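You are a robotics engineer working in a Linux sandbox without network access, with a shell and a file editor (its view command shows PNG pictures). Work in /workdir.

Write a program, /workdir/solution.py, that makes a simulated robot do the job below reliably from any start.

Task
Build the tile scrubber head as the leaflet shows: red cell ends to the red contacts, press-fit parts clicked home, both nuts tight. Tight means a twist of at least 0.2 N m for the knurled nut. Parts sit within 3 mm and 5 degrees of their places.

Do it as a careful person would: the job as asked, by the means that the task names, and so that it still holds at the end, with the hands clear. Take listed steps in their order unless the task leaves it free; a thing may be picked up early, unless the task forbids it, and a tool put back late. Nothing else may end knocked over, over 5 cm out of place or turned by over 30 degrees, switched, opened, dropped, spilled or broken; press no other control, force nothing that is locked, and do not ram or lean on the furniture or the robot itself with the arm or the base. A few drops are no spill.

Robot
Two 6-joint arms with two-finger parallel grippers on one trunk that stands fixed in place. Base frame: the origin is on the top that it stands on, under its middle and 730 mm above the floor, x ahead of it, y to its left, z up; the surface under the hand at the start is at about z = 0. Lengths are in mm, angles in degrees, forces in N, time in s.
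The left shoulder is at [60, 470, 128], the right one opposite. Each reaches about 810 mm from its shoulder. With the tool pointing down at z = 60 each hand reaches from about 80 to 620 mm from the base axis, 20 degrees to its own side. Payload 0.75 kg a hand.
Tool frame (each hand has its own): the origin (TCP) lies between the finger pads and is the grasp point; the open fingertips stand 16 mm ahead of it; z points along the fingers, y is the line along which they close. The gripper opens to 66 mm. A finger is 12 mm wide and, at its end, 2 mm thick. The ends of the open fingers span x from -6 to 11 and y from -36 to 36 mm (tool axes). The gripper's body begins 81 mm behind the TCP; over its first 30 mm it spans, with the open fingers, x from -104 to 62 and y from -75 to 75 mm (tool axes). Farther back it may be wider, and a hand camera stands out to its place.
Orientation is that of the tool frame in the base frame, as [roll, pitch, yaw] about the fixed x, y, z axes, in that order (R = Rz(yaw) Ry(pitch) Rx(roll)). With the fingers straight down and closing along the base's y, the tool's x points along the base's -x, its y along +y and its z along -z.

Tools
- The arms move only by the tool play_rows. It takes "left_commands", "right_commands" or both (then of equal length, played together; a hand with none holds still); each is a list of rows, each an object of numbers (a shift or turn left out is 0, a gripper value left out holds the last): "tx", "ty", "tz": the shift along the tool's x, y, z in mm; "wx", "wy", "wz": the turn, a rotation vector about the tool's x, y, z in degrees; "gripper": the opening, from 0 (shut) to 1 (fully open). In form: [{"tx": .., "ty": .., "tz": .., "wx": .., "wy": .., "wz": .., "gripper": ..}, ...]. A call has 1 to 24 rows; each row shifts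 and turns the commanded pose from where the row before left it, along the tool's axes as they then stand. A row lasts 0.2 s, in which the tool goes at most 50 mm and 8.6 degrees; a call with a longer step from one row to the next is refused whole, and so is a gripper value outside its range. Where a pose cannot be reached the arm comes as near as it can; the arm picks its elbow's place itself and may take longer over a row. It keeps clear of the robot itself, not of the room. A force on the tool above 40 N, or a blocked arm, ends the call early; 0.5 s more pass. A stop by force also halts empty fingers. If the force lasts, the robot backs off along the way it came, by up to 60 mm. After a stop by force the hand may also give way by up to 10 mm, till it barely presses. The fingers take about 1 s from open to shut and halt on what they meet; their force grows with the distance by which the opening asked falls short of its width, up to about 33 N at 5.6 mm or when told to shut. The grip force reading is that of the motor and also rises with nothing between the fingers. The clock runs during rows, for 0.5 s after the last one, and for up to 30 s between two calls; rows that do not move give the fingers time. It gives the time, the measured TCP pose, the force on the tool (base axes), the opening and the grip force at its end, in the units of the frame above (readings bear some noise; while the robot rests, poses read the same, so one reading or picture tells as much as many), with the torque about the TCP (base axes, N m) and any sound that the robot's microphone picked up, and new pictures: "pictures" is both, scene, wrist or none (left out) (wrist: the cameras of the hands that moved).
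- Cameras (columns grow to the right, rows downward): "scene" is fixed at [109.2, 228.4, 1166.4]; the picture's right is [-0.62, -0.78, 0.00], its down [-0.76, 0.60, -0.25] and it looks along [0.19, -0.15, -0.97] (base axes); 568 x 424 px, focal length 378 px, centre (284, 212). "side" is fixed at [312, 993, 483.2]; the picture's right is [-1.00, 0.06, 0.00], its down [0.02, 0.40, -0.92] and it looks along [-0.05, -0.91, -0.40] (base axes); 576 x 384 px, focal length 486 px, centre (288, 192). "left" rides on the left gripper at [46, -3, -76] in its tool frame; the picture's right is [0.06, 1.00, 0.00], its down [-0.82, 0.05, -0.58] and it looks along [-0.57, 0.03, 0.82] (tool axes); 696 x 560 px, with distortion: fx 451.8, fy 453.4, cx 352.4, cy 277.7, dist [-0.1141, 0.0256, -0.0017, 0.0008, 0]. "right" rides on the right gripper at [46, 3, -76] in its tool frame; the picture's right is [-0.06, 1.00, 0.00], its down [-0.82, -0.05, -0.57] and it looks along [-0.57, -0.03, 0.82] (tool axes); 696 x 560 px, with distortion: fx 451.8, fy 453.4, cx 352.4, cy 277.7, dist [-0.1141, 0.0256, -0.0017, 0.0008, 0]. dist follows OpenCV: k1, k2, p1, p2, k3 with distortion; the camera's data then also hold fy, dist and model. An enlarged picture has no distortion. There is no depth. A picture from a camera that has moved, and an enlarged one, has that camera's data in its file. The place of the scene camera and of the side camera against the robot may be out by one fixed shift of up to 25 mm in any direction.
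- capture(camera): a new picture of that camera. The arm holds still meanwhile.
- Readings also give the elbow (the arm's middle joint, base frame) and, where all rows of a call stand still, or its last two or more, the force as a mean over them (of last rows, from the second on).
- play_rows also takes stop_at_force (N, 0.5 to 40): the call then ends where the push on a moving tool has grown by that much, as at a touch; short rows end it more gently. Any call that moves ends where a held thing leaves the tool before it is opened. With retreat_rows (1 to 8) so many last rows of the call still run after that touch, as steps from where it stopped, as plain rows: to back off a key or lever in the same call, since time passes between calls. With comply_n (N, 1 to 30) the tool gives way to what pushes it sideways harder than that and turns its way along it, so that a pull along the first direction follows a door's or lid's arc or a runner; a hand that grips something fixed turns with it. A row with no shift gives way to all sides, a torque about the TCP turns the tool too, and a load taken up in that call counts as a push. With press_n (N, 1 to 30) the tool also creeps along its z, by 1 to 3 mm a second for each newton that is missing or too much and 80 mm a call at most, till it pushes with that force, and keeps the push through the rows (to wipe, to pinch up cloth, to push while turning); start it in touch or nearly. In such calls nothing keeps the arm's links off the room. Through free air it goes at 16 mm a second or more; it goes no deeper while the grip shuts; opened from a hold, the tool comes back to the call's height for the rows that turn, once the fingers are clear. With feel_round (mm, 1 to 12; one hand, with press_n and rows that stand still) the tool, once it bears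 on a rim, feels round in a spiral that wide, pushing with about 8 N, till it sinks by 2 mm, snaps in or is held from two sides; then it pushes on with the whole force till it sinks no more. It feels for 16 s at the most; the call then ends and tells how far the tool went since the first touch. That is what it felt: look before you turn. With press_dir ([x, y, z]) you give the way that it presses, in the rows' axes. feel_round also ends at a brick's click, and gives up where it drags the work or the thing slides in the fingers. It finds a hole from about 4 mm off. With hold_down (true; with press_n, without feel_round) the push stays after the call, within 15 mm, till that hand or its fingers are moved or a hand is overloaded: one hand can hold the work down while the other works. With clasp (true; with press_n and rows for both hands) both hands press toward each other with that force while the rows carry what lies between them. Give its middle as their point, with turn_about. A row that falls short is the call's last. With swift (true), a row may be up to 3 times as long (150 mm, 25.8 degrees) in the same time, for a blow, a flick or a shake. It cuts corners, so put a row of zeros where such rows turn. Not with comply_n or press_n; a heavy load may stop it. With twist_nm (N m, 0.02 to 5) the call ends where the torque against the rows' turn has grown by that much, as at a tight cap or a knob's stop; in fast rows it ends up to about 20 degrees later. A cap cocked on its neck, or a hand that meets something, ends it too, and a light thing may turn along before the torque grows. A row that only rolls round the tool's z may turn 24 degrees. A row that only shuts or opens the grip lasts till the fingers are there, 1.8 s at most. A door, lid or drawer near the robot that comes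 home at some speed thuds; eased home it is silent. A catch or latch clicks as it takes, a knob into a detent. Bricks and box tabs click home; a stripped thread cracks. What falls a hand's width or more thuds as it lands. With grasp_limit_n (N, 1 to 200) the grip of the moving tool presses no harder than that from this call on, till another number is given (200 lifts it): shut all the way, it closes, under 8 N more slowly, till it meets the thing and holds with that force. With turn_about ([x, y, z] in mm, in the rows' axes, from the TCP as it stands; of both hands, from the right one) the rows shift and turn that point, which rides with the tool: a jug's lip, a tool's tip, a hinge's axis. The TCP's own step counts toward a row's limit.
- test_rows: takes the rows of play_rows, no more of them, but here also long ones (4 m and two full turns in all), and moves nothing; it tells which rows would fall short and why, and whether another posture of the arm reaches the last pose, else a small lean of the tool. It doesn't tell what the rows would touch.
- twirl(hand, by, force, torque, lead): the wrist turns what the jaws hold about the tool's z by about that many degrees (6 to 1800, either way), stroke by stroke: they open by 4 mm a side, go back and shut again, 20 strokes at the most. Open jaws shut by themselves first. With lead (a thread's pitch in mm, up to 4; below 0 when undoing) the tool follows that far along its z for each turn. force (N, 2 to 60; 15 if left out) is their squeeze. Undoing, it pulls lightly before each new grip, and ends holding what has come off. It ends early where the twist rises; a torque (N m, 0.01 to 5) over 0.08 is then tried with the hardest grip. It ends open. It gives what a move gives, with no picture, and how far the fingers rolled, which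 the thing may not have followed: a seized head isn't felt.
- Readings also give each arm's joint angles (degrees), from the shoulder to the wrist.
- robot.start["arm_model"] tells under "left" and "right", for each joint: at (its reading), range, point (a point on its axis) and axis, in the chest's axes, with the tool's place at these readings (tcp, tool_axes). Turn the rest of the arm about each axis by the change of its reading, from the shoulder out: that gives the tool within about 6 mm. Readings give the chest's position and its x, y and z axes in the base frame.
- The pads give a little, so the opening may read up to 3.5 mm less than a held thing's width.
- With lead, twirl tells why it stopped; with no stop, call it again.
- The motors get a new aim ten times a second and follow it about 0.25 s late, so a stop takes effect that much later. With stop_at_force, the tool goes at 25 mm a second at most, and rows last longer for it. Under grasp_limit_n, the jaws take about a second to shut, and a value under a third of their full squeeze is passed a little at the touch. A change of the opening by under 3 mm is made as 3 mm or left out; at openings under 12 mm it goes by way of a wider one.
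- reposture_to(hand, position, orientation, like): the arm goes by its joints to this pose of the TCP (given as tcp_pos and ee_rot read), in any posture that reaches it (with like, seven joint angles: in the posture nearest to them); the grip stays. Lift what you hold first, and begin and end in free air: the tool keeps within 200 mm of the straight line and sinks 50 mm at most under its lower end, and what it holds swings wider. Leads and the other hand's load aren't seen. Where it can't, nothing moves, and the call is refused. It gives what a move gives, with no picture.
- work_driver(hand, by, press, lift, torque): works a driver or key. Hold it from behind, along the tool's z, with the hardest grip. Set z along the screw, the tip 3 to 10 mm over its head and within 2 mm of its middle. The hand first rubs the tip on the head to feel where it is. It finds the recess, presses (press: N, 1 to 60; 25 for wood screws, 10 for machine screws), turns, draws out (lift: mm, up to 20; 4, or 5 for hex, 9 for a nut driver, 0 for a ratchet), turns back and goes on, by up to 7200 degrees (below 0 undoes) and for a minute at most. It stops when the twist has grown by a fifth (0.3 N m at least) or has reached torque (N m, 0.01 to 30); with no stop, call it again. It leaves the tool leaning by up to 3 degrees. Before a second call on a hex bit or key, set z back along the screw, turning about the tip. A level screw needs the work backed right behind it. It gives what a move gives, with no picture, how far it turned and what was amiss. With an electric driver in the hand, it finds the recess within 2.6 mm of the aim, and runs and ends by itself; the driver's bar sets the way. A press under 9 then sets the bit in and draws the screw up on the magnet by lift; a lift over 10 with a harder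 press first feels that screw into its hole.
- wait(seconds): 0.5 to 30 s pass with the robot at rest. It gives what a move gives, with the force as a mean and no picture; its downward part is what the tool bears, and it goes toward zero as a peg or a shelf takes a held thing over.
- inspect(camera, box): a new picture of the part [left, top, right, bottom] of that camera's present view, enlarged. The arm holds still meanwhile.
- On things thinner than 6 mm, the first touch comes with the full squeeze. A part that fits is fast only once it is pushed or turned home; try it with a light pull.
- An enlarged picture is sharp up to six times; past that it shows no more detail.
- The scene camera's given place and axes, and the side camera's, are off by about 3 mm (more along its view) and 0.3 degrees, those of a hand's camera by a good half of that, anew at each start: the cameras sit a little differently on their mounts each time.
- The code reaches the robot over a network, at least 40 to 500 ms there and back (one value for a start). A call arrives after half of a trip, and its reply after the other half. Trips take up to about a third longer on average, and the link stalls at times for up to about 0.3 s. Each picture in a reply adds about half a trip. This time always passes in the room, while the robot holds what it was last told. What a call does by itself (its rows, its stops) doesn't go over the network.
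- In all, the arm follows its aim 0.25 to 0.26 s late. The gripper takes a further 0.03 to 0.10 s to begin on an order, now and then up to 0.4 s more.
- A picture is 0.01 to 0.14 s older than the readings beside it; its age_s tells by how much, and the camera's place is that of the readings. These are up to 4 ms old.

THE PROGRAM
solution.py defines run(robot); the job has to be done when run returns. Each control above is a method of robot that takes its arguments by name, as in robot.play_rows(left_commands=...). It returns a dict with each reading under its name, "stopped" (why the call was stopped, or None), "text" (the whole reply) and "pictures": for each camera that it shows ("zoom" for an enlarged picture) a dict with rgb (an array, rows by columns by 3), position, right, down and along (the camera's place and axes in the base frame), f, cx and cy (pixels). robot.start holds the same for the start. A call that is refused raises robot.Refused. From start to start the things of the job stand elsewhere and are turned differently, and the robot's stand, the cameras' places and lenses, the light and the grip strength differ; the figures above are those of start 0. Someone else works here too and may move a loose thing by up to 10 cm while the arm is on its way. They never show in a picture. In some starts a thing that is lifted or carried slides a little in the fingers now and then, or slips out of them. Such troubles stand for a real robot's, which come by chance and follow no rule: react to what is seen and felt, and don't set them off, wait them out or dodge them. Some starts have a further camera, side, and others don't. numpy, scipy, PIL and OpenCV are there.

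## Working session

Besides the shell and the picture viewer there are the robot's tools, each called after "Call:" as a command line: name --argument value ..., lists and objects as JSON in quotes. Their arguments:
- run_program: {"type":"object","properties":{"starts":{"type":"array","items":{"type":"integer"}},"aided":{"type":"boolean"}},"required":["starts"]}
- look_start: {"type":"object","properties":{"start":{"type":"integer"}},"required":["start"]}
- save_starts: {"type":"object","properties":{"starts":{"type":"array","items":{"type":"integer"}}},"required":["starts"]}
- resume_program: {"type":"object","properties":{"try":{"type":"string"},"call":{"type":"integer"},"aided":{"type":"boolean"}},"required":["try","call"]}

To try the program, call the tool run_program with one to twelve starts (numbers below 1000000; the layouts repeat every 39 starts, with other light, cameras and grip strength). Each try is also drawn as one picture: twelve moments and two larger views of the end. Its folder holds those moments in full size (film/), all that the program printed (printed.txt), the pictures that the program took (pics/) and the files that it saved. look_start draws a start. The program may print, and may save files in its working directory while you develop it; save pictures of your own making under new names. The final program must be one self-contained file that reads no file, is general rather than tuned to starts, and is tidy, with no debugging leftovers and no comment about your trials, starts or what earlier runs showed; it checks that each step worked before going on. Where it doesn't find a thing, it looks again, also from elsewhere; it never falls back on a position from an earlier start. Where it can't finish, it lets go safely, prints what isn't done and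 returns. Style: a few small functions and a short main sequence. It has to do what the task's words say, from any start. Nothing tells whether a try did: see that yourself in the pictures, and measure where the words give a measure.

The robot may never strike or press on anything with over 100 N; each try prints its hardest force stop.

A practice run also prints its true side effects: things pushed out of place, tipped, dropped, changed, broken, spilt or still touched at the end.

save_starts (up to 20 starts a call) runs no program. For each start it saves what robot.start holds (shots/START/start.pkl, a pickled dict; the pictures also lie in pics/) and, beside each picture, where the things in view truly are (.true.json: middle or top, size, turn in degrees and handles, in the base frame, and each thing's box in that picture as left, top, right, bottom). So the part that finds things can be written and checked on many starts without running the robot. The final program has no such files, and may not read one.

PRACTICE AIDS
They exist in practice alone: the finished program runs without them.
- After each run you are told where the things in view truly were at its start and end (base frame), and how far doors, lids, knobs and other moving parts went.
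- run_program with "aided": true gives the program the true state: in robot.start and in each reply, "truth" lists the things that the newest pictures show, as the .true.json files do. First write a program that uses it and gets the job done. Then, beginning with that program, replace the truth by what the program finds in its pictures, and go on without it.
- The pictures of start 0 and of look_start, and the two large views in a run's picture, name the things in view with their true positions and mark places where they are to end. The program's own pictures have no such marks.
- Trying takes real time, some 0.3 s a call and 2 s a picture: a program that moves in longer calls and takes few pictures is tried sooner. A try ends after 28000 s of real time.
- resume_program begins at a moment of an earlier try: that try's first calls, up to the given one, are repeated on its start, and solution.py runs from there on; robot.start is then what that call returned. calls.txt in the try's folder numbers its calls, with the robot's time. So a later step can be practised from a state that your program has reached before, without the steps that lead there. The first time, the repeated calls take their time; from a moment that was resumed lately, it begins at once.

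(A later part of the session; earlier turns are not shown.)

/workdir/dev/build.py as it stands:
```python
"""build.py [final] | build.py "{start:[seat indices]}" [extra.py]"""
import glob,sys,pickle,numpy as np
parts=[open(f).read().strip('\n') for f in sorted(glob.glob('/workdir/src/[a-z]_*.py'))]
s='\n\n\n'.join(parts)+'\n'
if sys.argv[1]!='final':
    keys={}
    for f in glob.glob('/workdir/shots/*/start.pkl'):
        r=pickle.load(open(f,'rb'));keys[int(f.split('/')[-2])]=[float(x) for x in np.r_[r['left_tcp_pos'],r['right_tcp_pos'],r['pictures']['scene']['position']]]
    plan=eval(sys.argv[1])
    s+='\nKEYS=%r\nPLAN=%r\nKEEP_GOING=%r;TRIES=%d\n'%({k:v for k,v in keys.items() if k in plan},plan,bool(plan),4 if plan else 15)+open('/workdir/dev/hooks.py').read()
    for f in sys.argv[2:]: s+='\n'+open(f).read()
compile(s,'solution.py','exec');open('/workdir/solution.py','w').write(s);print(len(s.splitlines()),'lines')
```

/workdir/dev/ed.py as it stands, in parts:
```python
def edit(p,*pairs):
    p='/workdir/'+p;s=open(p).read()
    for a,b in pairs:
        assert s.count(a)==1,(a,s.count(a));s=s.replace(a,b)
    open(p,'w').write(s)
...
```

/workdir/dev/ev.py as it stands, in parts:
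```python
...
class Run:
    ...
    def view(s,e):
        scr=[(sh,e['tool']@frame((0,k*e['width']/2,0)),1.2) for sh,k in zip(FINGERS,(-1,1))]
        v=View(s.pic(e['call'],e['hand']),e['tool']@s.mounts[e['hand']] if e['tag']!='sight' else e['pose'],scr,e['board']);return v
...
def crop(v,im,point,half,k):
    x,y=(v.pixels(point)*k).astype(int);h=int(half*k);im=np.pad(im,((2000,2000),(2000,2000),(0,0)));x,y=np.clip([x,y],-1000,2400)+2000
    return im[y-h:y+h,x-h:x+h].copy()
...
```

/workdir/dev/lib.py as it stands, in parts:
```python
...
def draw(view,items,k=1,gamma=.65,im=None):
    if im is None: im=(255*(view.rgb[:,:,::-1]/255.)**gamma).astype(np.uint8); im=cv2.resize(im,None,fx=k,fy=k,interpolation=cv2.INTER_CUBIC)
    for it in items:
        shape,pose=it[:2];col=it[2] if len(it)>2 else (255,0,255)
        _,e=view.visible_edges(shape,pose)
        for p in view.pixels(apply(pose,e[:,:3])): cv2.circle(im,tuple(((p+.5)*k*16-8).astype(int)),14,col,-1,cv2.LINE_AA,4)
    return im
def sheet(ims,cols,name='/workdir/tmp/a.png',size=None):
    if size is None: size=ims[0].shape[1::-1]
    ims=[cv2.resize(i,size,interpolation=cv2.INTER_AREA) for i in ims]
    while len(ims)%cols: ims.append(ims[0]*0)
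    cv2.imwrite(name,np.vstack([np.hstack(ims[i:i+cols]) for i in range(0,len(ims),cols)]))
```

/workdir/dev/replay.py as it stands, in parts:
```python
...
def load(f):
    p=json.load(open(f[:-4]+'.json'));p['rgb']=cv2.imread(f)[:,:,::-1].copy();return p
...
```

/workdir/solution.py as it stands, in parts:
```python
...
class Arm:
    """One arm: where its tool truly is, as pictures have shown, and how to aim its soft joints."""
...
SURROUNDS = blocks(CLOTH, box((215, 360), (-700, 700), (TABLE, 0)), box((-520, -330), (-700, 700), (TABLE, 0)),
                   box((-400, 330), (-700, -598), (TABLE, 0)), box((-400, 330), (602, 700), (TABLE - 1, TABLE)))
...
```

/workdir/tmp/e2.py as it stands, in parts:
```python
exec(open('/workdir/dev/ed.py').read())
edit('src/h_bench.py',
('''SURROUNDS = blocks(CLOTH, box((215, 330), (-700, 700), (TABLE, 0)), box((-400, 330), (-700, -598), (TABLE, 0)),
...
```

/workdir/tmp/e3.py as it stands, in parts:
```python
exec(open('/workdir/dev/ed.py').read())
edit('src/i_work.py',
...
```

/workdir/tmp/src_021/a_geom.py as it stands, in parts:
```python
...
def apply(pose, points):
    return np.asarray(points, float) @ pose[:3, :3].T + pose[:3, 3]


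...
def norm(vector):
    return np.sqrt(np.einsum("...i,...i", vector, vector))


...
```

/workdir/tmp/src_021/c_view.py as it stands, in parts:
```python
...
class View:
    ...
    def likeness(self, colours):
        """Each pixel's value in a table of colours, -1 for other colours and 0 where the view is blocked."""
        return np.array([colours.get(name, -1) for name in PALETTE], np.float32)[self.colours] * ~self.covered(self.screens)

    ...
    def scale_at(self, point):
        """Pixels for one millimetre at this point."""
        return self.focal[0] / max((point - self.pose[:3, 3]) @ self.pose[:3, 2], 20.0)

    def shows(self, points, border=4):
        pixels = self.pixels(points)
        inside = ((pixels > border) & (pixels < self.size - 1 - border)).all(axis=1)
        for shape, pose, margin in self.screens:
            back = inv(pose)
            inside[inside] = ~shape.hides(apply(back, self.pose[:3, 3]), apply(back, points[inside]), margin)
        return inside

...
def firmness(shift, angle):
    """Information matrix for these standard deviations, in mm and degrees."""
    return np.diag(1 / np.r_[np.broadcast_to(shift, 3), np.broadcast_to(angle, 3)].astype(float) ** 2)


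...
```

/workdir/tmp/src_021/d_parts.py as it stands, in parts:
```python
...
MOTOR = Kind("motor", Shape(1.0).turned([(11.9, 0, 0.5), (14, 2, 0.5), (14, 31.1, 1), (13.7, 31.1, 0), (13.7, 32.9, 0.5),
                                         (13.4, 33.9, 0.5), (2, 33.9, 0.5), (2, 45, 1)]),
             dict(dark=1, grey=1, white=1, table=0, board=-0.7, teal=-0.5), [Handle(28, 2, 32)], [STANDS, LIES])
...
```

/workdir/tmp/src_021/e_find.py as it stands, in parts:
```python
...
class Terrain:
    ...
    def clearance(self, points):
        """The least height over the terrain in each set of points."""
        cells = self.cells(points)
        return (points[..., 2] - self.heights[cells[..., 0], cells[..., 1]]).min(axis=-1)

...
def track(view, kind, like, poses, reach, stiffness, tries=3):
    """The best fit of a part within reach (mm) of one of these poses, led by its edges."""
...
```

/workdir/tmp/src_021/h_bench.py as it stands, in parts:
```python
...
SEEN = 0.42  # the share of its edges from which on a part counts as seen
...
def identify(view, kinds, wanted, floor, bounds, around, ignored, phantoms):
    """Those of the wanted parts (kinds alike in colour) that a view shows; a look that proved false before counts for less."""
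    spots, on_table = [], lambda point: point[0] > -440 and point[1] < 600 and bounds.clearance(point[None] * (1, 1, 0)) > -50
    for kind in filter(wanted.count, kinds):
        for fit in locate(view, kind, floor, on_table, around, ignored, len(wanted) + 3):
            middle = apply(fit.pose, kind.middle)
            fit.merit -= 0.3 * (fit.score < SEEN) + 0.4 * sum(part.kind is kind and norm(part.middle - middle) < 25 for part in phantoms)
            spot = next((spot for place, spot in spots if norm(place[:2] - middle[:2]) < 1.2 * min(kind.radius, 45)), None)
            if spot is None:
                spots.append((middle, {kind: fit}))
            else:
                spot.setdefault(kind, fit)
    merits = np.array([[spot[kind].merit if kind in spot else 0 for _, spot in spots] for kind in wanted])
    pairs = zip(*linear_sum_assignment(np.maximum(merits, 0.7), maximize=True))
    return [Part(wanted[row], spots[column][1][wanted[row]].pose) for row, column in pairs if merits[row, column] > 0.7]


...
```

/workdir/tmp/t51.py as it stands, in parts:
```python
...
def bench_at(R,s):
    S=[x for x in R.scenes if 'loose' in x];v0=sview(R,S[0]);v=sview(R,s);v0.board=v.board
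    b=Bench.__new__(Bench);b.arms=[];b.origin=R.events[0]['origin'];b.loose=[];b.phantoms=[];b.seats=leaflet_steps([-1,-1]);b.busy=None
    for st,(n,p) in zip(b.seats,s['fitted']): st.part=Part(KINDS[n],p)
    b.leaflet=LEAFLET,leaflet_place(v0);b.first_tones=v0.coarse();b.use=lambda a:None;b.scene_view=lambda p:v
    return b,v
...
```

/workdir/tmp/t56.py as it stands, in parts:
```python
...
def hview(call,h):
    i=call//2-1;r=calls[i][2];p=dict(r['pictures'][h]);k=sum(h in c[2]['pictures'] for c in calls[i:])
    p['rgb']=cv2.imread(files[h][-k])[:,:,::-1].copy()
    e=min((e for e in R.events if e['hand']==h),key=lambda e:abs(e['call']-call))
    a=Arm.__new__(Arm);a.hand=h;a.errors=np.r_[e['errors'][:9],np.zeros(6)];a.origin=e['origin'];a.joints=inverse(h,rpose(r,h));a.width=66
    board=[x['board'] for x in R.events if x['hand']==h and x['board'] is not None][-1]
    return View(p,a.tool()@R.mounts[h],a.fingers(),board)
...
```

View /workdir/tmp/a.png

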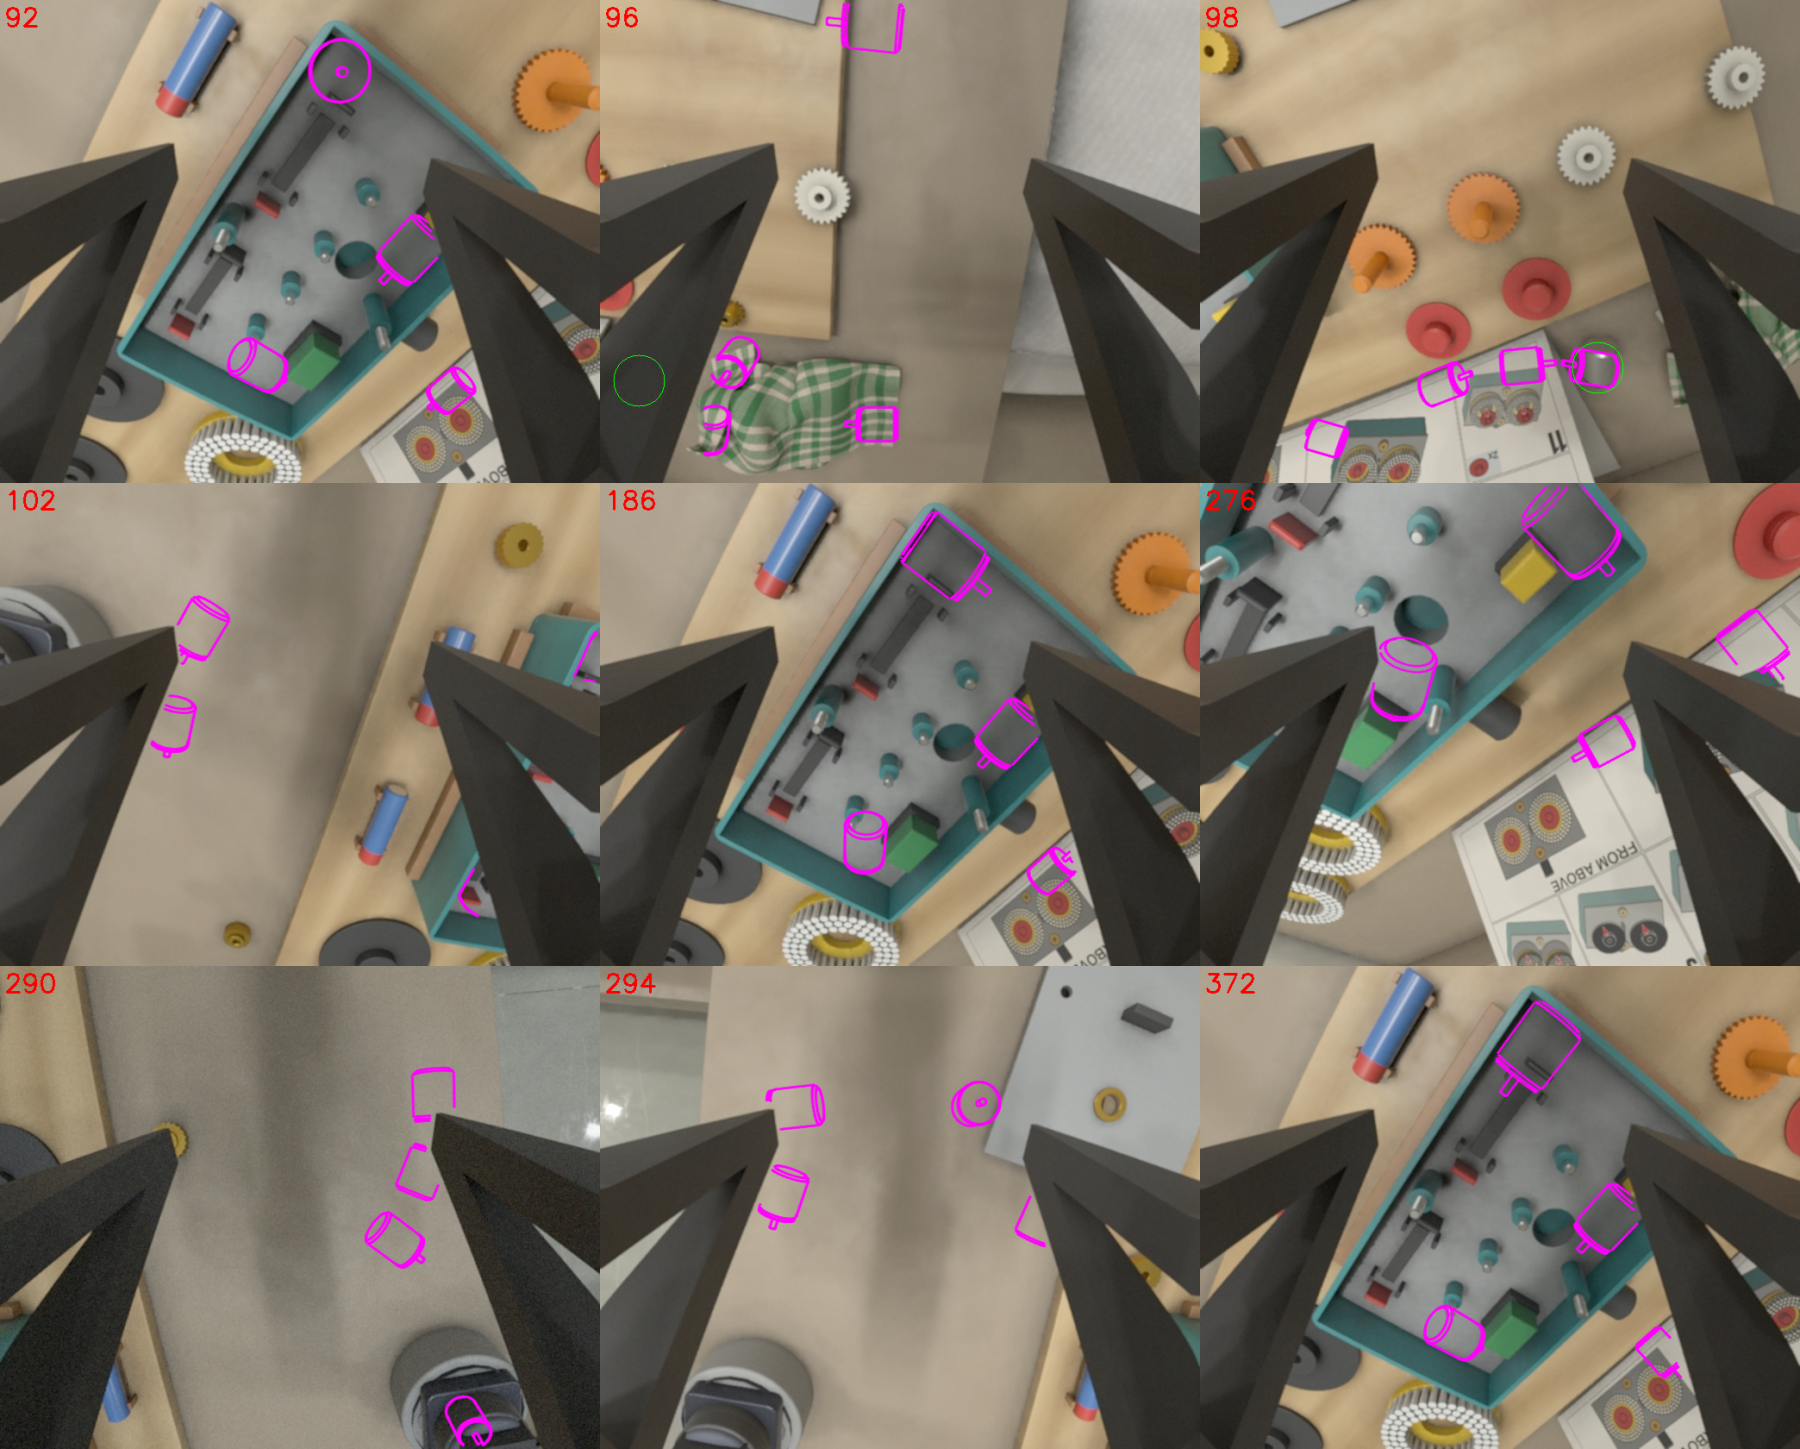

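```bash
cd /workdir && python3 - <<'EOF'
exec(open('/workdir/dev/ed.py').read())
edit('src/h_bench.py',
('bounds.clearance(point[None] * (1, 1, 0)) > -50','bounds.clearance(point[None] * (1, 1, 0)) > -10'),
('''            fit.merit -= 0.3 * (fit.score < SEEN) + 0.4 * sum(part.kind is kind and norm(part.middle - middle) < 25 for part in phantoms)
''','''            fit.merit -= 0.3 * (fit.score < SEEN) + 0.5 * (view.shows(apply(fit.pose, kind.skin)).mean() < 0.5)
            fit.merit -= 0.4 * sum(part.kind is kind and norm(part.middle - middle) < 25 for part in phantoms)
'''))
EOF
(python3 tmp/t51.py 020:42:95 020:49:117 2>&1 | tail -4 | cut -c1-250) & timeout 550 python3 tmp/t56.py 98 102 372 2>&1 | tail -3 | cut -c1-260; wait
cat > tmp/t57.py <<'EOF'
exec(open('/workdir/tmp/t56.py').read().split("if sys.argv[0].endswith('t56.py')")[0])
v=hview(98,'left');o,lf,loose=pickle.load(open('/workdir/tmp/w42.pkl','rb'));P=[p for n,p in loose if n=='motor'][0]
b,v0=bench_at(R,s);like=v.likeness(MOTOR.colours);f=track(v,MOTOR,like,P[None],12,firmness(3,3));print('track m%.2f s%.2f'%(f.merit,f.score),apply(f.pose,MOTOR.middle))
m=apply(P,MOTOR.middle);r=2*MOTOR.radius*v.scale_at(m)
sheet([cv2.resize(crop(v,im,m,r,3),(450,450)) for im in (draw(v,[],k=3),draw(v,[(MOTOR.shape,f.pose)],k=3),cv2.resize(np.dstack([np.uint8(127+100*like)]*3),None,fx=3,fy=3))],3)
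EOF
python3 tmp/t57.py | tail -1
```

```text
98 [ 90. 260. 0.]  [231. 273.  -9.] m0.50 s0.30 [282. 358.  -4.] m0.06 s0.47 [-46. 132.  62.] m-0.55 s0.38
102 [-200. 0. 0.]  [-53. 104.  63.] m0.44 s0.81 [-44. -63.  52.] m0.30 s0.73 [-289.   38.   -6.] m-0.13 s0.02 [-294.  -36.   -6.] m-0.29 s0.02
372 [0. 0. 0.]  [-51.  94.  49.] m0.47 s0.29 [ 22. -85.  39.] m0.41 s0.28 [44. 43. 41.] m0.34 s0.20 [-13. 103.  72.] m0.23 s0.18
   motor [229. 283.  -3.] m1.14 s0.45 [-325. -321.   -1.] m0.87 s0.36 [-345. -161.   -3.] m0.69 s0.25 [-399. -209.   -2.] m0.68 s0.24
020:42:95 45.0 missing [] [('motor', array([229., 283.,  -3.]))] 14s
   motor [-321.  156.   -2.] m1.45 s0.62 [43. 72. 69.] m0.48 s0.45 [ 70. -57.  83.] m0.42 s0.39 [ -72. -104.   82.] m-0.03 s0.26
020:49:117 -70.0 missing ['knurled nut'] [('motor', array([-321.,  156.,   -3.]))] 17s
track m1.19 s0.48 [233.44 282.44  -6.43]
```

View /workdir/tmp/a.png

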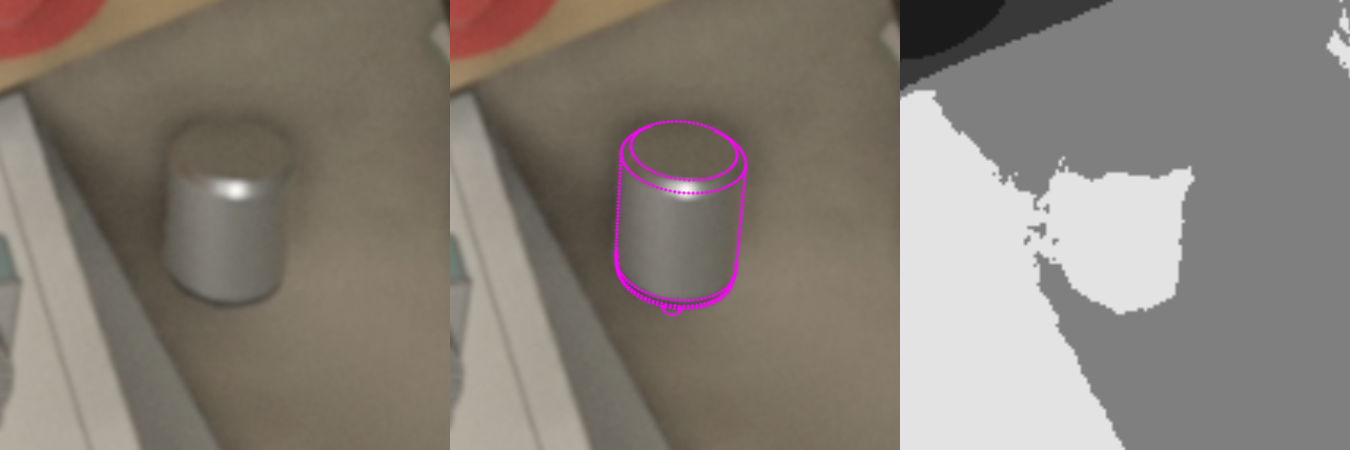

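```bash
cd /workdir && python3 dev/build.py "{}" && rm -rf tmp/src_021 && cp -r src tmp/src_022
python3 -c "
import ast;ast.parse(open('/workdir/solution.py').read())"
```

```text
2303 lines
```

Call:
run_program --starts '[117,81,84,88,51,52,53,54,55,56,57,58]'

```text
start 117: the program ran to its end; ended at 1448 s after 585 calls; force stops 2, the hardest at 40 N; side effects: none; picture: runs/022_start117/film.png
truly, at the start (base frame, mm): sole plate middle [266.0, 377.0, 29.0], turned 83.0 degrees; idler gear middle [455.0, 340.0, 25.0], turned -90.0 degrees; drive gear middle [458.0, 180.0, 42.0], turned -90.0 degrees; driving disc middle [325.0, -210.0, 25.0], turned -90.0 degrees; brush ring middle [475.0, -210.0, 32.0], turned -90.0 degrees; idler gear middle [533.0, 254.0, 25.0], turned 176.0 degrees; drive gear middle [458.0, 263.0, 42.0], turned -90.0 degrees; driving disc middle [231.0, -373.0, 24.0], turned -7.0 degrees; brush ring middle [513.0, -366.0, 32.0], turned 145.0 degrees; motor middle [531.0, 352.0, 31.0], turned -170.0 degrees; pinion middle [507.0, 436.0, 25.0], turned -136.0 degrees; control module middle [536.0, 1.0, 30.0], turned 92.0 degrees; fuse middle [506.0, 177.0, 24.0], turned -62.0 degrees; battery cell middle [272.0, 65.0, 30.0], turned -90.0 degrees; knurled nut middle [393.0, 439.0, 24.0], turned 100.0 degrees; brush lock middle [376.0, 193.0, 25.0], turned -137.0 degrees
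truly, at the end (base frame, mm): sole plate middle [394.0, 7.0, 86.0], turned -90.0 degrees; idler gear middle [395.0, -11.0, 67.0], turned -124.0 degrees; drive gear middle [394.0, 67.0, 84.0], turned -138.0 degrees; driving disc middle [394.0, 67.0, 91.0], turned 170.0 degrees; brush ring middle [394.0, 66.0, 102.0], turned -180.0 degrees; idler gear middle [394.0, 25.0, 67.0], turned 134.0 degrees; drive gear middle [394.0, -53.0, 84.0], turned 48.0 degrees; driving disc middle [394.0, -53.0, 91.0], turned -110.0 degrees; brush ring middle [394.0, -53.0, 102.0], turned -83.0 degrees; motor middle [422.0, 24.0, 46.0], turned -166.0 degrees; pinion middle [422.0, 24.0, 66.0], turned -64.0 degrees; control module middle [438.0, -49.0, 58.0], turned 90.0 degrees; fuse middle [439.0, 85.0, 57.0], turned 89.0 degrees; battery cell middle [352.0, 61.0, 56.0], turned -90.0 degrees; knurled nut middle [451.0, 6.0, 87.0], turned -21.0 degrees; brush lock middle [394.0, 67.0, 107.0], turned 118.0 degrees
Setback: the part has skidded off its seat
Setback: the part slipped out of the fingers
Setback: the part slipped out of the fingers
All parts are fitted and both nuts are tight.

start 81: the program ran to its end; ended at 1388 s after 520 calls; force stops 0; side effects: none; picture: runs/022_start81/film.png
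truly, at the start (base frame, mm): sole plate middle [247.0, 332.0, 29.0], turned -100.0 degrees; idler gear middle [455.0, 340.0, 25.0], turned -90.0 degrees; drive gear middle [458.0, 180.0, 42.0], turned -90.0 degrees; driving disc middle [325.0, -210.0, 25.0], turned -90.0 degrees; brush ring middle [475.0, -210.0, 32.0], turned -90.0 degrees; idler gear middle [450.0, 447.0, 25.0], turned -136.0 degrees; drive gear middle [458.0, 263.0, 42.0], turned -90.0 degrees; driving disc middle [348.0, -357.0, 25.0], turned 0.0 degrees; brush ring middle [507.0, -349.0, 32.0], turned -113.0 degrees; motor middle [544.0, 338.0, 31.0], turned 155.0 degrees; pinion middle [547.0, 378.0, 25.0], turned 5.0 degrees; control module middle [525.0, -65.0, 30.0], turned -90.0 degrees; fuse middle [529.0, -18.0, 24.0], turned -144.0 degrees; battery cell middle [272.0, 65.0, 30.0], turned -90.0 degrees; knurled nut middle [289.0, 156.0, 24.0], turned 56.0 degrees; brush lock middle [532.0, 185.0, 25.0], turned -90.0 degrees
truly, at the end (base frame, mm): sole plate middle [396.0, 5.0, 86.0], turned 90.0 degrees; idler gear middle [396.0, 23.0, 67.0], turned -62.0 degrees; drive gear middle [395.0, 65.0, 84.0], turned 11.0 degrees; driving disc middle [395.0, 65.0, 91.0], turned 161.0 degrees; brush ring middle [394.0, 64.0, 102.0], turned 46.0 degrees; idler gear middle [396.0, -13.0, 67.0], turned 163.0 degrees; drive gear middle [395.0, -55.0, 84.0], turned 46.0 degrees; driving disc middle [395.0, -55.0, 91.0], turned 171.0 degrees; brush ring middle [394.0, -55.0, 102.0], turned 22.0 degrees; motor middle [422.0, 23.0, 46.0], turned -57.0 degrees; pinion middle [422.0, 23.0, 66.0], turned -44.0 degrees; control module middle [439.0, -50.0, 57.0], turned -89.0 degrees; fuse middle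 [439.0, 83.0, 57.0], turned 90.0 degrees; battery cell middle [352.0, 60.0, 56.0], turned -90.0 degrees; knurled nut middle [339.0, 5.0, 87.0], turned 147.0 degrees; brush lock middle [395.0, 65.0, 107.0], turned 165.0 degrees
Setback: the part slipped out of the fingers
All parts are fitted and both nuts are tight.

start 84: the program ran to its end; ended at 1369 s after 506 calls; force stops 2, the hardest at 40 N; side effects: none; picture: runs/022_start84/film.png
truly, at the start (base frame, mm): sole plate middle [245.0, 327.0, 29.0], turned 89.0 degrees; idler gear middle [532.0, 465.0, 18.0], turned -113.0 degrees; drive gear middle [458.0, 180.0, 42.0], turned -90.0 degrees; driving disc middle [325.0, -210.0, 25.0], turned -90.0 degrees; brush ring middle [475.0, -210.0, 32.0], turned -90.0 degrees; idler gear middle [474.0, 414.0, 25.0], turned 25.0 degrees; drive gear middle [473.0, 338.0, 42.0], turned -78.0 degrees; driving disc middle [240.0, -391.0, 25.0], turned 47.0 degrees; brush ring middle [528.0, -365.0, 32.0], turned 62.0 degrees; motor middle [388.0, 574.0, 14.0], turned 104.0 degrees; pinion middle [453.0, 271.0, 25.0], turned 139.0 degrees; control module middle [525.0, -65.0, 30.0], turned -90.0 degrees; fuse middle [538.0, -1.0, 24.0], turned 85.0 degrees; battery cell middle [272.0, 65.0, 30.0], turned -90.0 degrees; knurled nut middle [287.0, 161.0, 24.0], turned 99.0 degrees; brush lock middle [532.0, 185.0, 25.0], turned -90.0 degrees
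truly, at the end (base frame, mm): sole plate middle [394.0, 6.0, 86.0], turned -90.0 degrees; idler gear middle [395.0, -13.0, 67.0], turned 59.0 degrees; drive gear middle [395.0, 65.0, 84.0], turned -58.0 degrees; driving disc middle [394.0, 65.0, 91.0], turned 167.0 degrees; brush ring middle [395.0, 65.0, 102.0], turned -165.0 degrees; idler gear middle [395.0, 23.0, 67.0], turned -170.0 degrees; drive gear middle [395.0, -55.0, 84.0], turned 80.0 degrees; driving disc middle [395.0, -55.0, 91.0], turned -56.0 degrees; brush ring middle [394.0, -55.0, 102.0], turned 93.0 degrees; motor middle [422.0, 23.0, 46.0], turned -79.0 degrees; pinion middle [422.0, 23.0, 66.0], turned -36.0 degrees; control module middle [439.0, -51.0, 57.0], turned -90.0 degrees; fuse middle [439.0, 83.0, 57.0], turned 90.0 degrees; battery cell middle [352.0, 60.0, 56.0], turned -90.0 degrees; knurled nut middle [451.0, 5.0, 87.0], turned 153.0 degrees; brush lock middle [395.0, 65.0, 107.0], turned -15.0 degrees
Setback: the part is not where it was seen
All parts are fitted and both nuts are tight.

start 88: the program ran to its end; ended at 1386 s after 521 calls; force stops 1, the hardest at 40 N; side effects: none; picture: runs/022_start88/film.png
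truly, at the start (base frame, mm): sole plate middle [272.0, 312.0, 29.0], turned 59.0 degrees; idler gear middle [455.0, 290.0, 25.0], turned -90.0 degrees; drive gear middle [458.0, 130.0, 42.0], turned -90.0 degrees; driving disc middle [325.0, -260.0, 25.0], turned -90.0 degrees; brush ring middle [475.0, -260.0, 32.0], turned -90.0 degrees; idler gear middle [455.0, 358.0, 25.0], turned -90.0 degrees; drive gear middle [458.0, 213.0, 42.0], turned -90.0 degrees; driving disc middle [311.0, -442.0, 25.0], turned -31.0 degrees; brush ring middle [556.0, -440.0, 32.0], turned -171.0 degrees; motor middle [506.0, 319.0, 31.0], turned 141.0 degrees; pinion middle [495.0, 374.0, 25.0], turned 176.0 degrees; control module middle [537.0, -78.0, 30.0], turned -2.0 degrees; fuse middle [356.0, 112.0, 24.0], turned -112.0 degrees; battery cell middle [272.0, 15.0, 30.0], turned -90.0 degrees; knurled nut middle [245.0, 139.0, 24.0], turned -39.0 degrees; brush lock middle [532.0, 135.0, 25.0], turned -90.0 degrees
truly, at the end (base frame, mm): sole plate middle [394.0, -45.0, 86.0], turned -91.0 degrees; idler gear middle [395.0, -27.0, 67.0], turned -135.0 degrees; drive gear middle [395.0, 15.0, 84.0], turned -95.0 degrees; driving disc middle [394.0, 16.0, 91.0], turned -180.0 degrees; brush ring middle [394.0, 15.0, 102.0], turned -167.0 degrees; idler gear middle [395.0, -63.0, 67.0], turned 69.0 degrees; drive gear middle [394.0, -105.0, 84.0], turned 10.0 degrees; driving disc middle [394.0, -104.0, 91.0], turned 136.0 degrees; brush ring middle [393.0, -104.0, 102.0], turned -63.0 degrees; motor middle [422.0, -27.0, 46.0], turned -146.0 degrees; pinion middle [422.0, -27.0, 66.0], turned 153.0 degrees; control module middle [438.0, -100.0, 57.0], turned -90.0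 degrees; fuse middle [439.0, 33.0, 57.0], turned 90.0 degrees; knurled nut middle [451.0, -45.0, 87.0], turned 3.0 degrees; brush lock middle [395.0, 15.0, 107.0], turned -106.0 degrees; battery cell middle [351.0, -100.0, 56.0], turned -91.0 degrees
All parts are fitted and both nuts are tight.

start 51: the program ran to its end; ended at 1355 s after 524 calls; force stops 3, the hardest at 40 N; side effects: none; picture: runs/022_start51/film.png
truly, at the start (base frame, mm): sole plate middle [257.0, 244.0, 29.0], turned 6.0 degrees; idler gear middle [488.0, 296.0, 25.0], turned -153.0 degrees; drive gear middle [458.0, 130.0, 42.0], turned -90.0 degrees; driving disc middle [325.0, -260.0, 25.0], turned -90.0 degrees; brush ring middle [475.0, -260.0, 32.0], turned -90.0 degrees; idler gear middle [443.0, 387.0, 25.0], turned 77.0 degrees; drive gear middle [457.0, 224.0, 42.0], turned -91.0 degrees; driving disc middle [298.0, -406.0, 25.0], turned 127.0 degrees; brush ring middle [495.0, -428.0, 32.0], turned 157.0 degrees; motor middle [524.0, 386.0, 31.0], turned -14.0 degrees; pinion middle [548.0, 314.0, 25.0], turned 115.0 degrees; control module middle [539.0, -102.0, 30.0], turned -106.0 degrees; fuse middle [529.0, -20.0, 24.0], turned -113.0 degrees; battery cell middle [272.0, 15.0, 30.0], turned -90.0 degrees; knurled nut middle [160.0, 92.0, 7.0], turned 96.0 degrees; brush lock middle [532.0, 135.0, 25.0], turned -90.0 degrees
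truly, at the end (base frame, mm): sole plate middle [393.0, -45.0, 86.0], turned -90.0 degrees; idler gear middle [394.0, -27.0, 67.0], turned -177.0 degrees; drive gear middle [394.0, 15.0, 84.0], turned -102.0 degrees; driving disc middle [393.0, 15.0, 91.0], turned 46.0 degrees; brush ring middle [394.0, 15.0, 102.0], turned 1.0 degrees; idler gear middle [394.0, -63.0, 67.0], turned 176.0 degrees; drive gear middle [393.0, -105.0, 84.0], turned 105.0 degrees; driving disc middle [393.0, -105.0, 91.0], turned 22.0 degrees; brush ring middle [393.0, -105.0, 102.0], turned -159.0 degrees; motor middle [421.0, -28.0, 46.0], turned -170.0 degrees; pinion middle [421.0, -28.0, 66.0], turned 80.0 degrees; control module middle [438.0, -101.0, 57.0], turned -90.0 degrees; battery cell middle [351.0, 9.0, 56.0], turned -90.0 degrees; knurled nut middle [450.0, -46.0, 87.0], turned 15.0 degrees; brush lock middle [394.0, 15.0, 107.0], turned 121.0 degrees; battery cell middle [351.0, -101.0, 56.0], turned -90.0 degrees
Setback: the part has swung in the fingers
Setback: the part has skidded off its seat
All parts are fitted and both nuts are tight.

start 52: the program ran to its end; ended at 1124 s after 461 calls; force stops 0; side effects: none; picture: runs/022_start52/film.png
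truly, at the start (base frame, mm): sole plate middle [285.0, 260.0, 29.0], turned -90.0 degrees; idler gear middle [405.0, 290.0, 25.0], turned -90.0 degrees; drive gear middle [408.0, 130.0, 42.0], turned -90.0 degrees; driving disc middle [195.0, -261.0, 25.0], turned 18.0 degrees; brush ring middle [425.0, -260.0, 32.0], turned -90.0 degrees; idler gear middle [486.0, 350.0, 25.0], turned 102.0 degrees; drive gear middle [408.0, 213.0, 42.0], turned -90.0 degrees; driving disc middle [252.0, -430.0, 25.0], turned -31.0 degrees; brush ring middle [433.0, -504.0, 30.0], turned 73.0 degrees; motor middle [435.0, 362.0, 31.0], turned 135.0 degrees; pinion middle [453.0, 414.0, 8.0], turned -142.0 degrees; control module middle [475.0, -115.0, 30.0], turned -90.0 degrees; fuse middle [489.0, 86.0, 24.0], turned 75.0 degrees; battery cell middle [222.0, 15.0, 30.0], turned -90.0 degrees; knurled nut middle [215.0, 92.0, 24.0], turned -90.0 degrees; brush lock middle [482.0, 135.0, 25.0], turned -90.0 degrees
truly, at the end (base frame, mm): sole plate middle [344.0, -45.0, 86.0], turned 90.0 degrees; idler gear middle [345.0, -26.0, 67.0], turned -121.0 degrees; drive gear middle [345.0, 15.0, 84.0], turned -150.0 degrees; driving disc middle [345.0, 15.0, 91.0], turned 153.0 degrees; brush ring middle [346.0, 15.0, 102.0], turned 133.0 degrees; idler gear middle [345.0, -62.0, 67.0], turned 56.0 degrees; drive gear middle [344.0, -105.0, 84.0], turned 119.0 degrees; driving disc middle [344.0, -105.0, 91.0], turned 29.0 degrees; brush ring middle [344.0, -104.0, 102.0], turned 44.0 degrees; motor middle [372.0, -27.0, 46.0], turned 177.0 degrees; pinion middle [372.0, -27.0, 66.0], turned -156.0 degrees; control module middle [388.0, -100.0, 57.0], turned 90.0 degrees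; fuse middle [389.0, 33.0, 58.0], turned 90.0 degrees; battery cell middle [302.0, 10.0, 57.0], turned -91.0 degrees; knurled nut middle [401.0, -45.0, 87.0], turned 176.0 degrees; brush lock middle [345.0, 15.0, 107.0], turned -73.0 degrees
All parts are fitted and both nuts are tight.

start 53: the program ran to its end; ended at 1383 s after 586 calls; force stops 0; side effects: none; picture: runs/022_start53/film.png
truly, at the start (base frame, mm): sole plate middle [335.0, 310.0, 29.0], turned -90.0 degrees; idler gear middle [547.0, 349.0, 25.0], turned 112.0 degrees; drive gear middle [458.0, 180.0, 42.0], turned -90.0 degrees; driving disc middle [325.0, -210.0, 25.0], turned -90.0 degrees; brush ring middle [475.0, -210.0, 32.0], turned -90.0 degrees; idler gear middle [532.0, 465.0, 17.0], turned -145.0 degrees; drive gear middle [458.0, 263.0, 42.0], turned -90.0 degrees; driving disc middle [297.0, -345.0, 25.0], turned 81.0 degrees; brush ring middle [508.0, -409.0, 32.0], turned -76.0 degrees; motor middle [469.0, 406.0, 31.0], turned -158.0 degrees; pinion middle [439.0, 450.0, 25.0], turned -89.0 degrees; control module middle [538.0, -96.0, 30.0], turned -76.0 degrees; fuse middle [530.0, 24.0, 24.0], turned 132.0 degrees; battery cell middle [272.0, 65.0, 30.0], turned -90.0 degrees; knurled nut middle [193.0, -30.0, 7.0], turned 176.0 degrees; brush lock middle [532.0, 185.0, 25.0], turned -90.0 degrees
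truly, at the end (base frame, mm): sole plate middle [393.0, 5.0, 86.0], turned 89.0 degrees; idler gear middle [394.0, 23.0, 67.0], turned -120.0 degrees; drive gear middle [394.0, 65.0, 84.0], turned 60.0 degrees; driving disc middle [393.0, 65.0, 91.0], turned 166.0 degrees; brush ring middle [394.0, 64.0, 102.0], turned 134.0 degrees; idler gear middle [394.0, -13.0, 67.0], turned 90.0 degrees; drive gear middle [393.0, -55.0, 85.0], turned 11.0 degrees; driving disc middle [393.0, -54.0, 91.0], turned 111.0 degrees; brush ring middle [393.0, -55.0, 102.0], turned -32.0 degrees; motor middle [421.0, 22.0, 46.0], turned 154.0 degrees; pinion middle [421.0, 22.0, 66.0], turned -5.0 degrees; control module middle [438.0, -51.0, 57.0], turned -90.0 degrees; battery cell middle [351.0, 59.0, 56.0], turned -90.0 degrees; knurled nut middle [338.0, 4.0, 87.0], turned 152.0 degrees; brush lock middle [394.0, 65.0, 107.0], turned -15.0 degrees; battery cell middle [351.0, -51.0, 57.0], turned -90.0 degrees
Setback: there is no way to set the part down as it is held
Setback: there is no way to set the part down as it is held
Setback: the part has moved
All parts are fitted and both nuts are tight.

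start 54: the program ran to its end; ended at 1317 s after 520 calls; force stops 0; side effects: none; picture: runs/022_start54/film.png
truly, at the start (base frame, mm): sole plate middle [295.0, 301.0, 29.0], turned 179.0 degrees; idler gear middle [455.0, 340.0, 25.0], turned -90.0 degrees; drive gear middle [458.0, 180.0, 42.0], turned -90.0 degrees; driving disc middle [325.0, -210.0, 25.0], turned -90.0 degrees; brush ring middle [475.0, -210.0, 32.0], turned -90.0 degrees; idler gear middle [409.0, 463.0, 19.0], turned -13.0 degrees; drive gear middle [458.0, 263.0, 42.0], turned -90.0 degrees; driving disc middle [229.0, -370.0, 24.0], turned -52.0 degrees; brush ring middle [514.0, -383.0, 32.0], turned -54.0 degrees; motor middle [338.0, 435.0, 31.0], turned -85.0 degrees; pinion middle [561.0, 473.0, 8.0], turned -18.0 degrees; control module middle [525.0, -65.0, 30.0], turned -90.0 degrees; fuse middle [533.0, 34.0, 24.0], turned 100.0 degrees; battery cell middle [272.0, 65.0, 30.0], turned -90.0 degrees; knurled nut middle [320.0, 164.0, 24.0], turned -151.0 degrees; brush lock middle [532.0, 185.0, 25.0], turned -90.0 degrees
truly, at the end (base frame, mm): sole plate middle [395.0, 5.0, 86.0], turned 90.0 degrees; idler gear middle [394.0, 24.0, 67.0], turned 133.0 degrees; drive gear middle [394.0, 66.0, 84.0], turned 0.0 degrees; driving disc middle [394.0, 65.0, 91.0], turned 167.0 degrees; brush ring middle [393.0, 65.0, 102.0], turned 77.0 degrees; idler gear middle [394.0, -12.0, 67.0], turned 163.0 degrees; drive gear middle [394.0, -54.0, 84.0], turned 46.0 degrees; driving disc middle [394.0, -54.0, 91.0], turned -157.0 degrees; brush ring middle [394.0, -55.0, 102.0], turned -159.0 degrees; motor middle [421.0, 24.0, 46.0], turned 158.0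 degrees; pinion middle [421.0, 24.0, 66.0], turned -110.0 degrees; control module middle [438.0, -49.0, 57.0], turned -90.0 degrees; fuse middle [438.0, 84.0, 57.0], turned 88.0 degrees; battery cell middle [351.0, 61.0, 56.0], turned -91.0 degrees; knurled nut middle [338.0, 6.0, 87.0], turned 174.0 degrees; brush lock middle [394.0, 66.0, 107.0], turned 165.0 degrees
All parts are fitted and both nuts are tight.

start 55: the program ran to its end; ended at 1397 s after 554 calls; force stops 2, the hardest at 40 N; side effects: none; picture: runs/022_start55/film.png
truly, at the start (base frame, mm): sole plate middle [323.0, 395.0, 29.0], turned 98.0 degrees; idler gear middle [455.0, 340.0, 25.0], turned -90.0 degrees; drive gear middle [457.0, 196.0, 42.0], turned -6.0 degrees; driving disc middle [282.0, -236.0, 25.0], turned -140.0 degrees; brush ring middle [475.0, -210.0, 32.0], turned -90.0 degrees; idler gear middle [553.0, 452.0, 25.0], turned -89.0 degrees; drive gear middle [458.0, 263.0, 42.0], turned -90.0 degrees; driving disc middle [279.0, -392.0, 25.0], turned -2.0 degrees; brush ring middle [532.0, -414.0, 32.0], turned -139.0 degrees; motor middle [525.0, 340.0, 40.0], turned -90.0 degrees; pinion middle [502.0, 406.0, 25.0], turned -69.0 degrees; control module middle [537.0, 9.0, 30.0], turned 100.0 degrees; fuse middle [341.0, 163.0, 24.0], turned -122.0 degrees; battery cell middle [272.0, 65.0, 30.0], turned -90.0 degrees; knurled nut middle [265.0, 142.0, 24.0], turned -90.0 degrees; brush lock middle [532.0, 185.0, 25.0], turned -90.0 degrees
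truly, at the end (base frame, mm): sole plate middle [395.0, 7.0, 86.0], turned -90.0 degrees; idler gear middle [395.0, 25.0, 67.0], turned -62.0 degrees; drive gear middle [395.0, 67.0, 84.0], turned 63.0 degrees; driving disc middle [395.0, 66.0, 91.0], turned 115.0 degrees; brush ring middle [395.0, 66.0, 102.0], turned 48.0 degrees; idler gear middle [395.0, -11.0, 67.0], turned -136.0 degrees; drive gear middle [395.0, -54.0, 84.0], turned 13.0 degrees; driving disc middle [395.0, -53.0, 91.0], turned -77.0 degrees; brush ring middle [395.0, -54.0, 102.0], turned -79.0 degrees; motor middle [422.0, 24.0, 46.0], turned -90.0 degrees; pinion middle [422.0, 24.0, 66.0], turned 6.0 degrees; control module middle [439.0, -49.0, 58.0], turned 90.0 degrees; fuse middle [439.0, 85.0, 57.0], turned 90.0 degrees; battery cell middle [352.0, 61.0, 56.0], turned -90.0 degrees; knurled nut middle [339.0, 6.0, 87.0], turned -147.0 degrees; brush lock middle [395.0, 67.0, 107.0], turned 16.0 degrees
Setback: the part has skidded off its seat
Setback: the part is stuck
All parts are fitted and both nuts are tight.

start 56: the program ran to its end; ended at 1646 s after 623 calls; force stops 19, the hardest at 52 N; side effects: none; picture: runs/022_start56/film.png
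truly, at the start (base frame, mm): sole plate middle [298.0, 317.0, 29.0], turned -79.0 degrees; idler gear middle [483.0, 338.0, 25.0], turned -155.0 degrees; drive gear middle [458.0, 180.0, 42.0], turned -90.0 degrees; driving disc middle [325.0, -210.0, 25.0], turned -90.0 degrees; brush ring middle [475.0, -210.0, 32.0], turned -90.0 degrees; idler gear middle [443.0, 436.0, 25.0], turned -174.0 degrees; drive gear middle [458.0, 263.0, 42.0], turned -90.0 degrees; driving disc middle [246.0, -385.0, 25.0], turned 174.0 degrees; brush ring middle [463.0, -406.0, 32.0], turned 113.0 degrees; motor middle [557.0, 329.0, 31.0], turned 35.0 degrees; pinion middle [556.0, 375.0, 25.0], turned -124.0 degrees; control module middle [525.0, -65.0, 30.0], turned -90.0 degrees; fuse middle [538.0, 41.0, 24.0], turned -121.0 degrees; battery cell middle [272.0, 65.0, 30.0], turned -90.0 degrees; knurled nut middle [224.0, -31.0, 12.0], turned 94.0 degrees; brush lock middle [532.0, 185.0, 25.0], turned -90.0 degrees
truly, at the end (base frame, mm): sole plate middle [394.0, 6.0, 86.0], turned 90.0 degrees; idler gear middle [395.0, 23.0, 67.0], turned -47.0 degrees; drive gear middle [395.0, 65.0, 84.0], turned 54.0 degrees; driving disc middle [394.0, 65.0, 91.0], turned 166.0 degrees; brush ring middle [394.0, 65.0, 102.0], turned -166.0 degrees; idler gear middle [395.0, -12.0, 67.0], turned 150.0 degrees; drive gear middle [395.0, -55.0, 84.0], turned 24.0 degrees; driving disc middle [395.0, -54.0, 91.0], turned 69.0 degrees; brush ring middle [394.0, -55.0, 102.0], turned -159.0 degrees; motor middle [422.0, 23.0, 46.0], turned 148.0 degrees; pinion middle [422.0, 23.0, 66.0], turned -157.0 degrees; control module middle [439.0, -50.0, 57.0], turned -90.0 degrees;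 fuse middle [439.0, 84.0, 57.0], turned 90.0 degrees; battery cell middle [352.0, 60.0, 56.0], turned -90.0 degrees; knurled nut middle [339.0, 5.0, 87.0], turned 32.0 degrees; brush lock middle [394.0, 65.0, 107.0], turned -150.0 degrees
Setback: the part does not click home
Setback: the part does not click home
All parts are fitted and both nuts are tight.

start 57: the program ran to its end; ended at 1403 s after 557 calls; force stops 3, the hardest at 40 N; side effects: none; picture: runs/022_start57/film.png
truly, at the start (base frame, mm): sole plate middle [274.0, 363.0, 29.0], turned 44.0 degrees; idler gear middle [496.0, 463.0, 18.0], turned -65.0 degrees; drive gear middle [460.0, 190.0, 42.0], turned -163.0 degrees; driving disc middle [339.0, -227.0, 25.0], turned 7.0 degrees; brush ring middle [475.0, -210.0, 32.0], turned -90.0 degrees; idler gear middle [455.0, 408.0, 25.0], turned -90.0 degrees; drive gear middle [458.0, 263.0, 42.0], turned -90.0 degrees; driving disc middle [317.0, -376.0, 25.0], turned -106.0 degrees; brush ring middle [501.0, -391.0, 32.0], turned -54.0 degrees; motor middle [554.0, 357.0, 31.0], turned -11.0 degrees; pinion middle [543.0, 432.0, 25.0], turned -69.0 degrees; control module middle [525.0, -65.0, 30.0], turned -90.0 degrees; fuse middle [529.0, 36.0, 24.0], turned -145.0 degrees; battery cell middle [272.0, 65.0, 30.0], turned -90.0 degrees; knurled nut middle [265.0, 142.0, 24.0], turned -90.0 degrees; brush lock middle [532.0, 185.0, 25.0], turned -90.0 degrees
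truly, at the end (base frame, mm): sole plate middle [394.0, 6.0, 86.0], turned -90.0 degrees; idler gear middle [395.0, -12.0, 67.0], turned -173.0 degrees; drive gear middle [394.0, 66.0, 84.0], turned -31.0 degrees; driving disc middle [394.0, 65.0, 91.0], turned 158.0 degrees; brush ring middle [393.0, 65.0, 102.0], turned 105.0 degrees; idler gear middle [395.0, 23.0, 67.0], turned 115.0 degrees; drive gear middle [394.0, -54.0, 84.0], turned 43.0 degrees; driving disc middle [394.0, -54.0, 91.0], turned 129.0 degrees; brush ring middle [394.0, -54.0, 102.0], turned 10.0 degrees; motor middle [421.0, 23.0, 46.0], turned 175.0 degrees; pinion middle [421.0, 23.0, 66.0], turned 158.0 degrees; control module middle [438.0, -50.0, 57.0], turned -90.0 degrees; fuse middle [438.0, 84.0, 57.0], turned 90.0 degrees; battery cell middle [351.0, 60.0, 56.0], turned -90.0 degrees; knurled nut middle [338.0, 5.0, 87.0], turned -87.0 degrees; brush lock middle [394.0, 66.0, 107.0], turned 1.0 degrees
Setback: the part has moved
Setback: the part has moved
All parts are fitted and both nuts are tight.

start 58: the program ran to its end; ended at 1441 s after 629 calls; force stops 1, the hardest at 40 N; side effects: none; picture: runs/022_start58/film.png
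truly, at the start (base frame, mm): sole plate middle [254.0, 245.0, 29.0], turned 1.0 degrees; idler gear middle [548.0, 464.0, 18.0], turned -64.0 degrees; drive gear middle [458.0, 180.0, 42.0], turned -90.0 degrees; driving disc middle [325.0, -210.0, 25.0], turned -90.0 degrees; brush ring middle [475.0, -210.0, 32.0], turned -90.0 degrees; idler gear middle [455.0, 408.0, 25.0], turned -90.0 degrees; drive gear middle [458.0, 263.0, 42.0], turned -90.0 degrees; driving disc middle [304.0, -356.0, 25.0], turned 147.0 degrees; brush ring middle [571.0, -360.0, 30.0], turned -144.0 degrees; motor middle [461.0, 323.0, 31.0], turned 144.0 degrees; pinion middle [498.0, 425.0, 25.0], turned -2.0 degrees; control module middle [525.0, -65.0, 30.0], turned -90.0 degrees; fuse middle [530.0, 115.0, 24.0], turned -80.0 degrees; battery cell middle [272.0, 65.0, 30.0], turned -90.0 degrees; knurled nut middle [542.0, 19.0, 24.0], turned -27.0 degrees; brush lock middle [532.0, 185.0, 25.0], turned -90.0 degrees
truly, at the end (base frame, mm): sole plate middle [395.0, 7.0, 86.0], turned -90.0 degrees; idler gear middle [394.0, -12.0, 67.0], turned 151.0 degrees; drive gear middle [394.0, 66.0, 84.0], turned -65.0 degrees; driving disc middle [394.0, 66.0, 91.0], turned 164.0 degrees; brush ring middle [395.0, 66.0, 102.0], turned -173.0 degrees; idler gear middle [394.0, 24.0, 67.0], turned 32.0 degrees; drive gear middle [394.0, -54.0, 84.0], turned 42.0 degrees; driving disc middle [394.0, -53.0, 91.0], turned -93.0 degrees; brush ring middle [393.0, -52.0, 102.0], turned -26.0 degrees; motor middle [421.0, 24.0, 46.0], turned -33.0 degrees; pinion middle [421.0, 24.0, 66.0], turned 99.0 degrees; control module middle [438.0, -49.0, 58.0], turned -90.0 degrees; fuse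 middle [438.0, 84.0, 57.0], turned 89.0 degrees; battery cell middle [351.0, 61.0, 56.0], turned -90.0 degrees; knurled nut middle [450.0, 6.0, 87.0], turned -32.0 degrees; brush lock middle [394.0, 66.0, 107.0], turned -63.0 degrees
Setback: the part slipped out of the fingers
Setback: the part is not where it was seen
Setback: the nut is not seen to sit on the plate
Setback: the part slipped out of the fingers
All parts are fitted and both nuts are tight.
```

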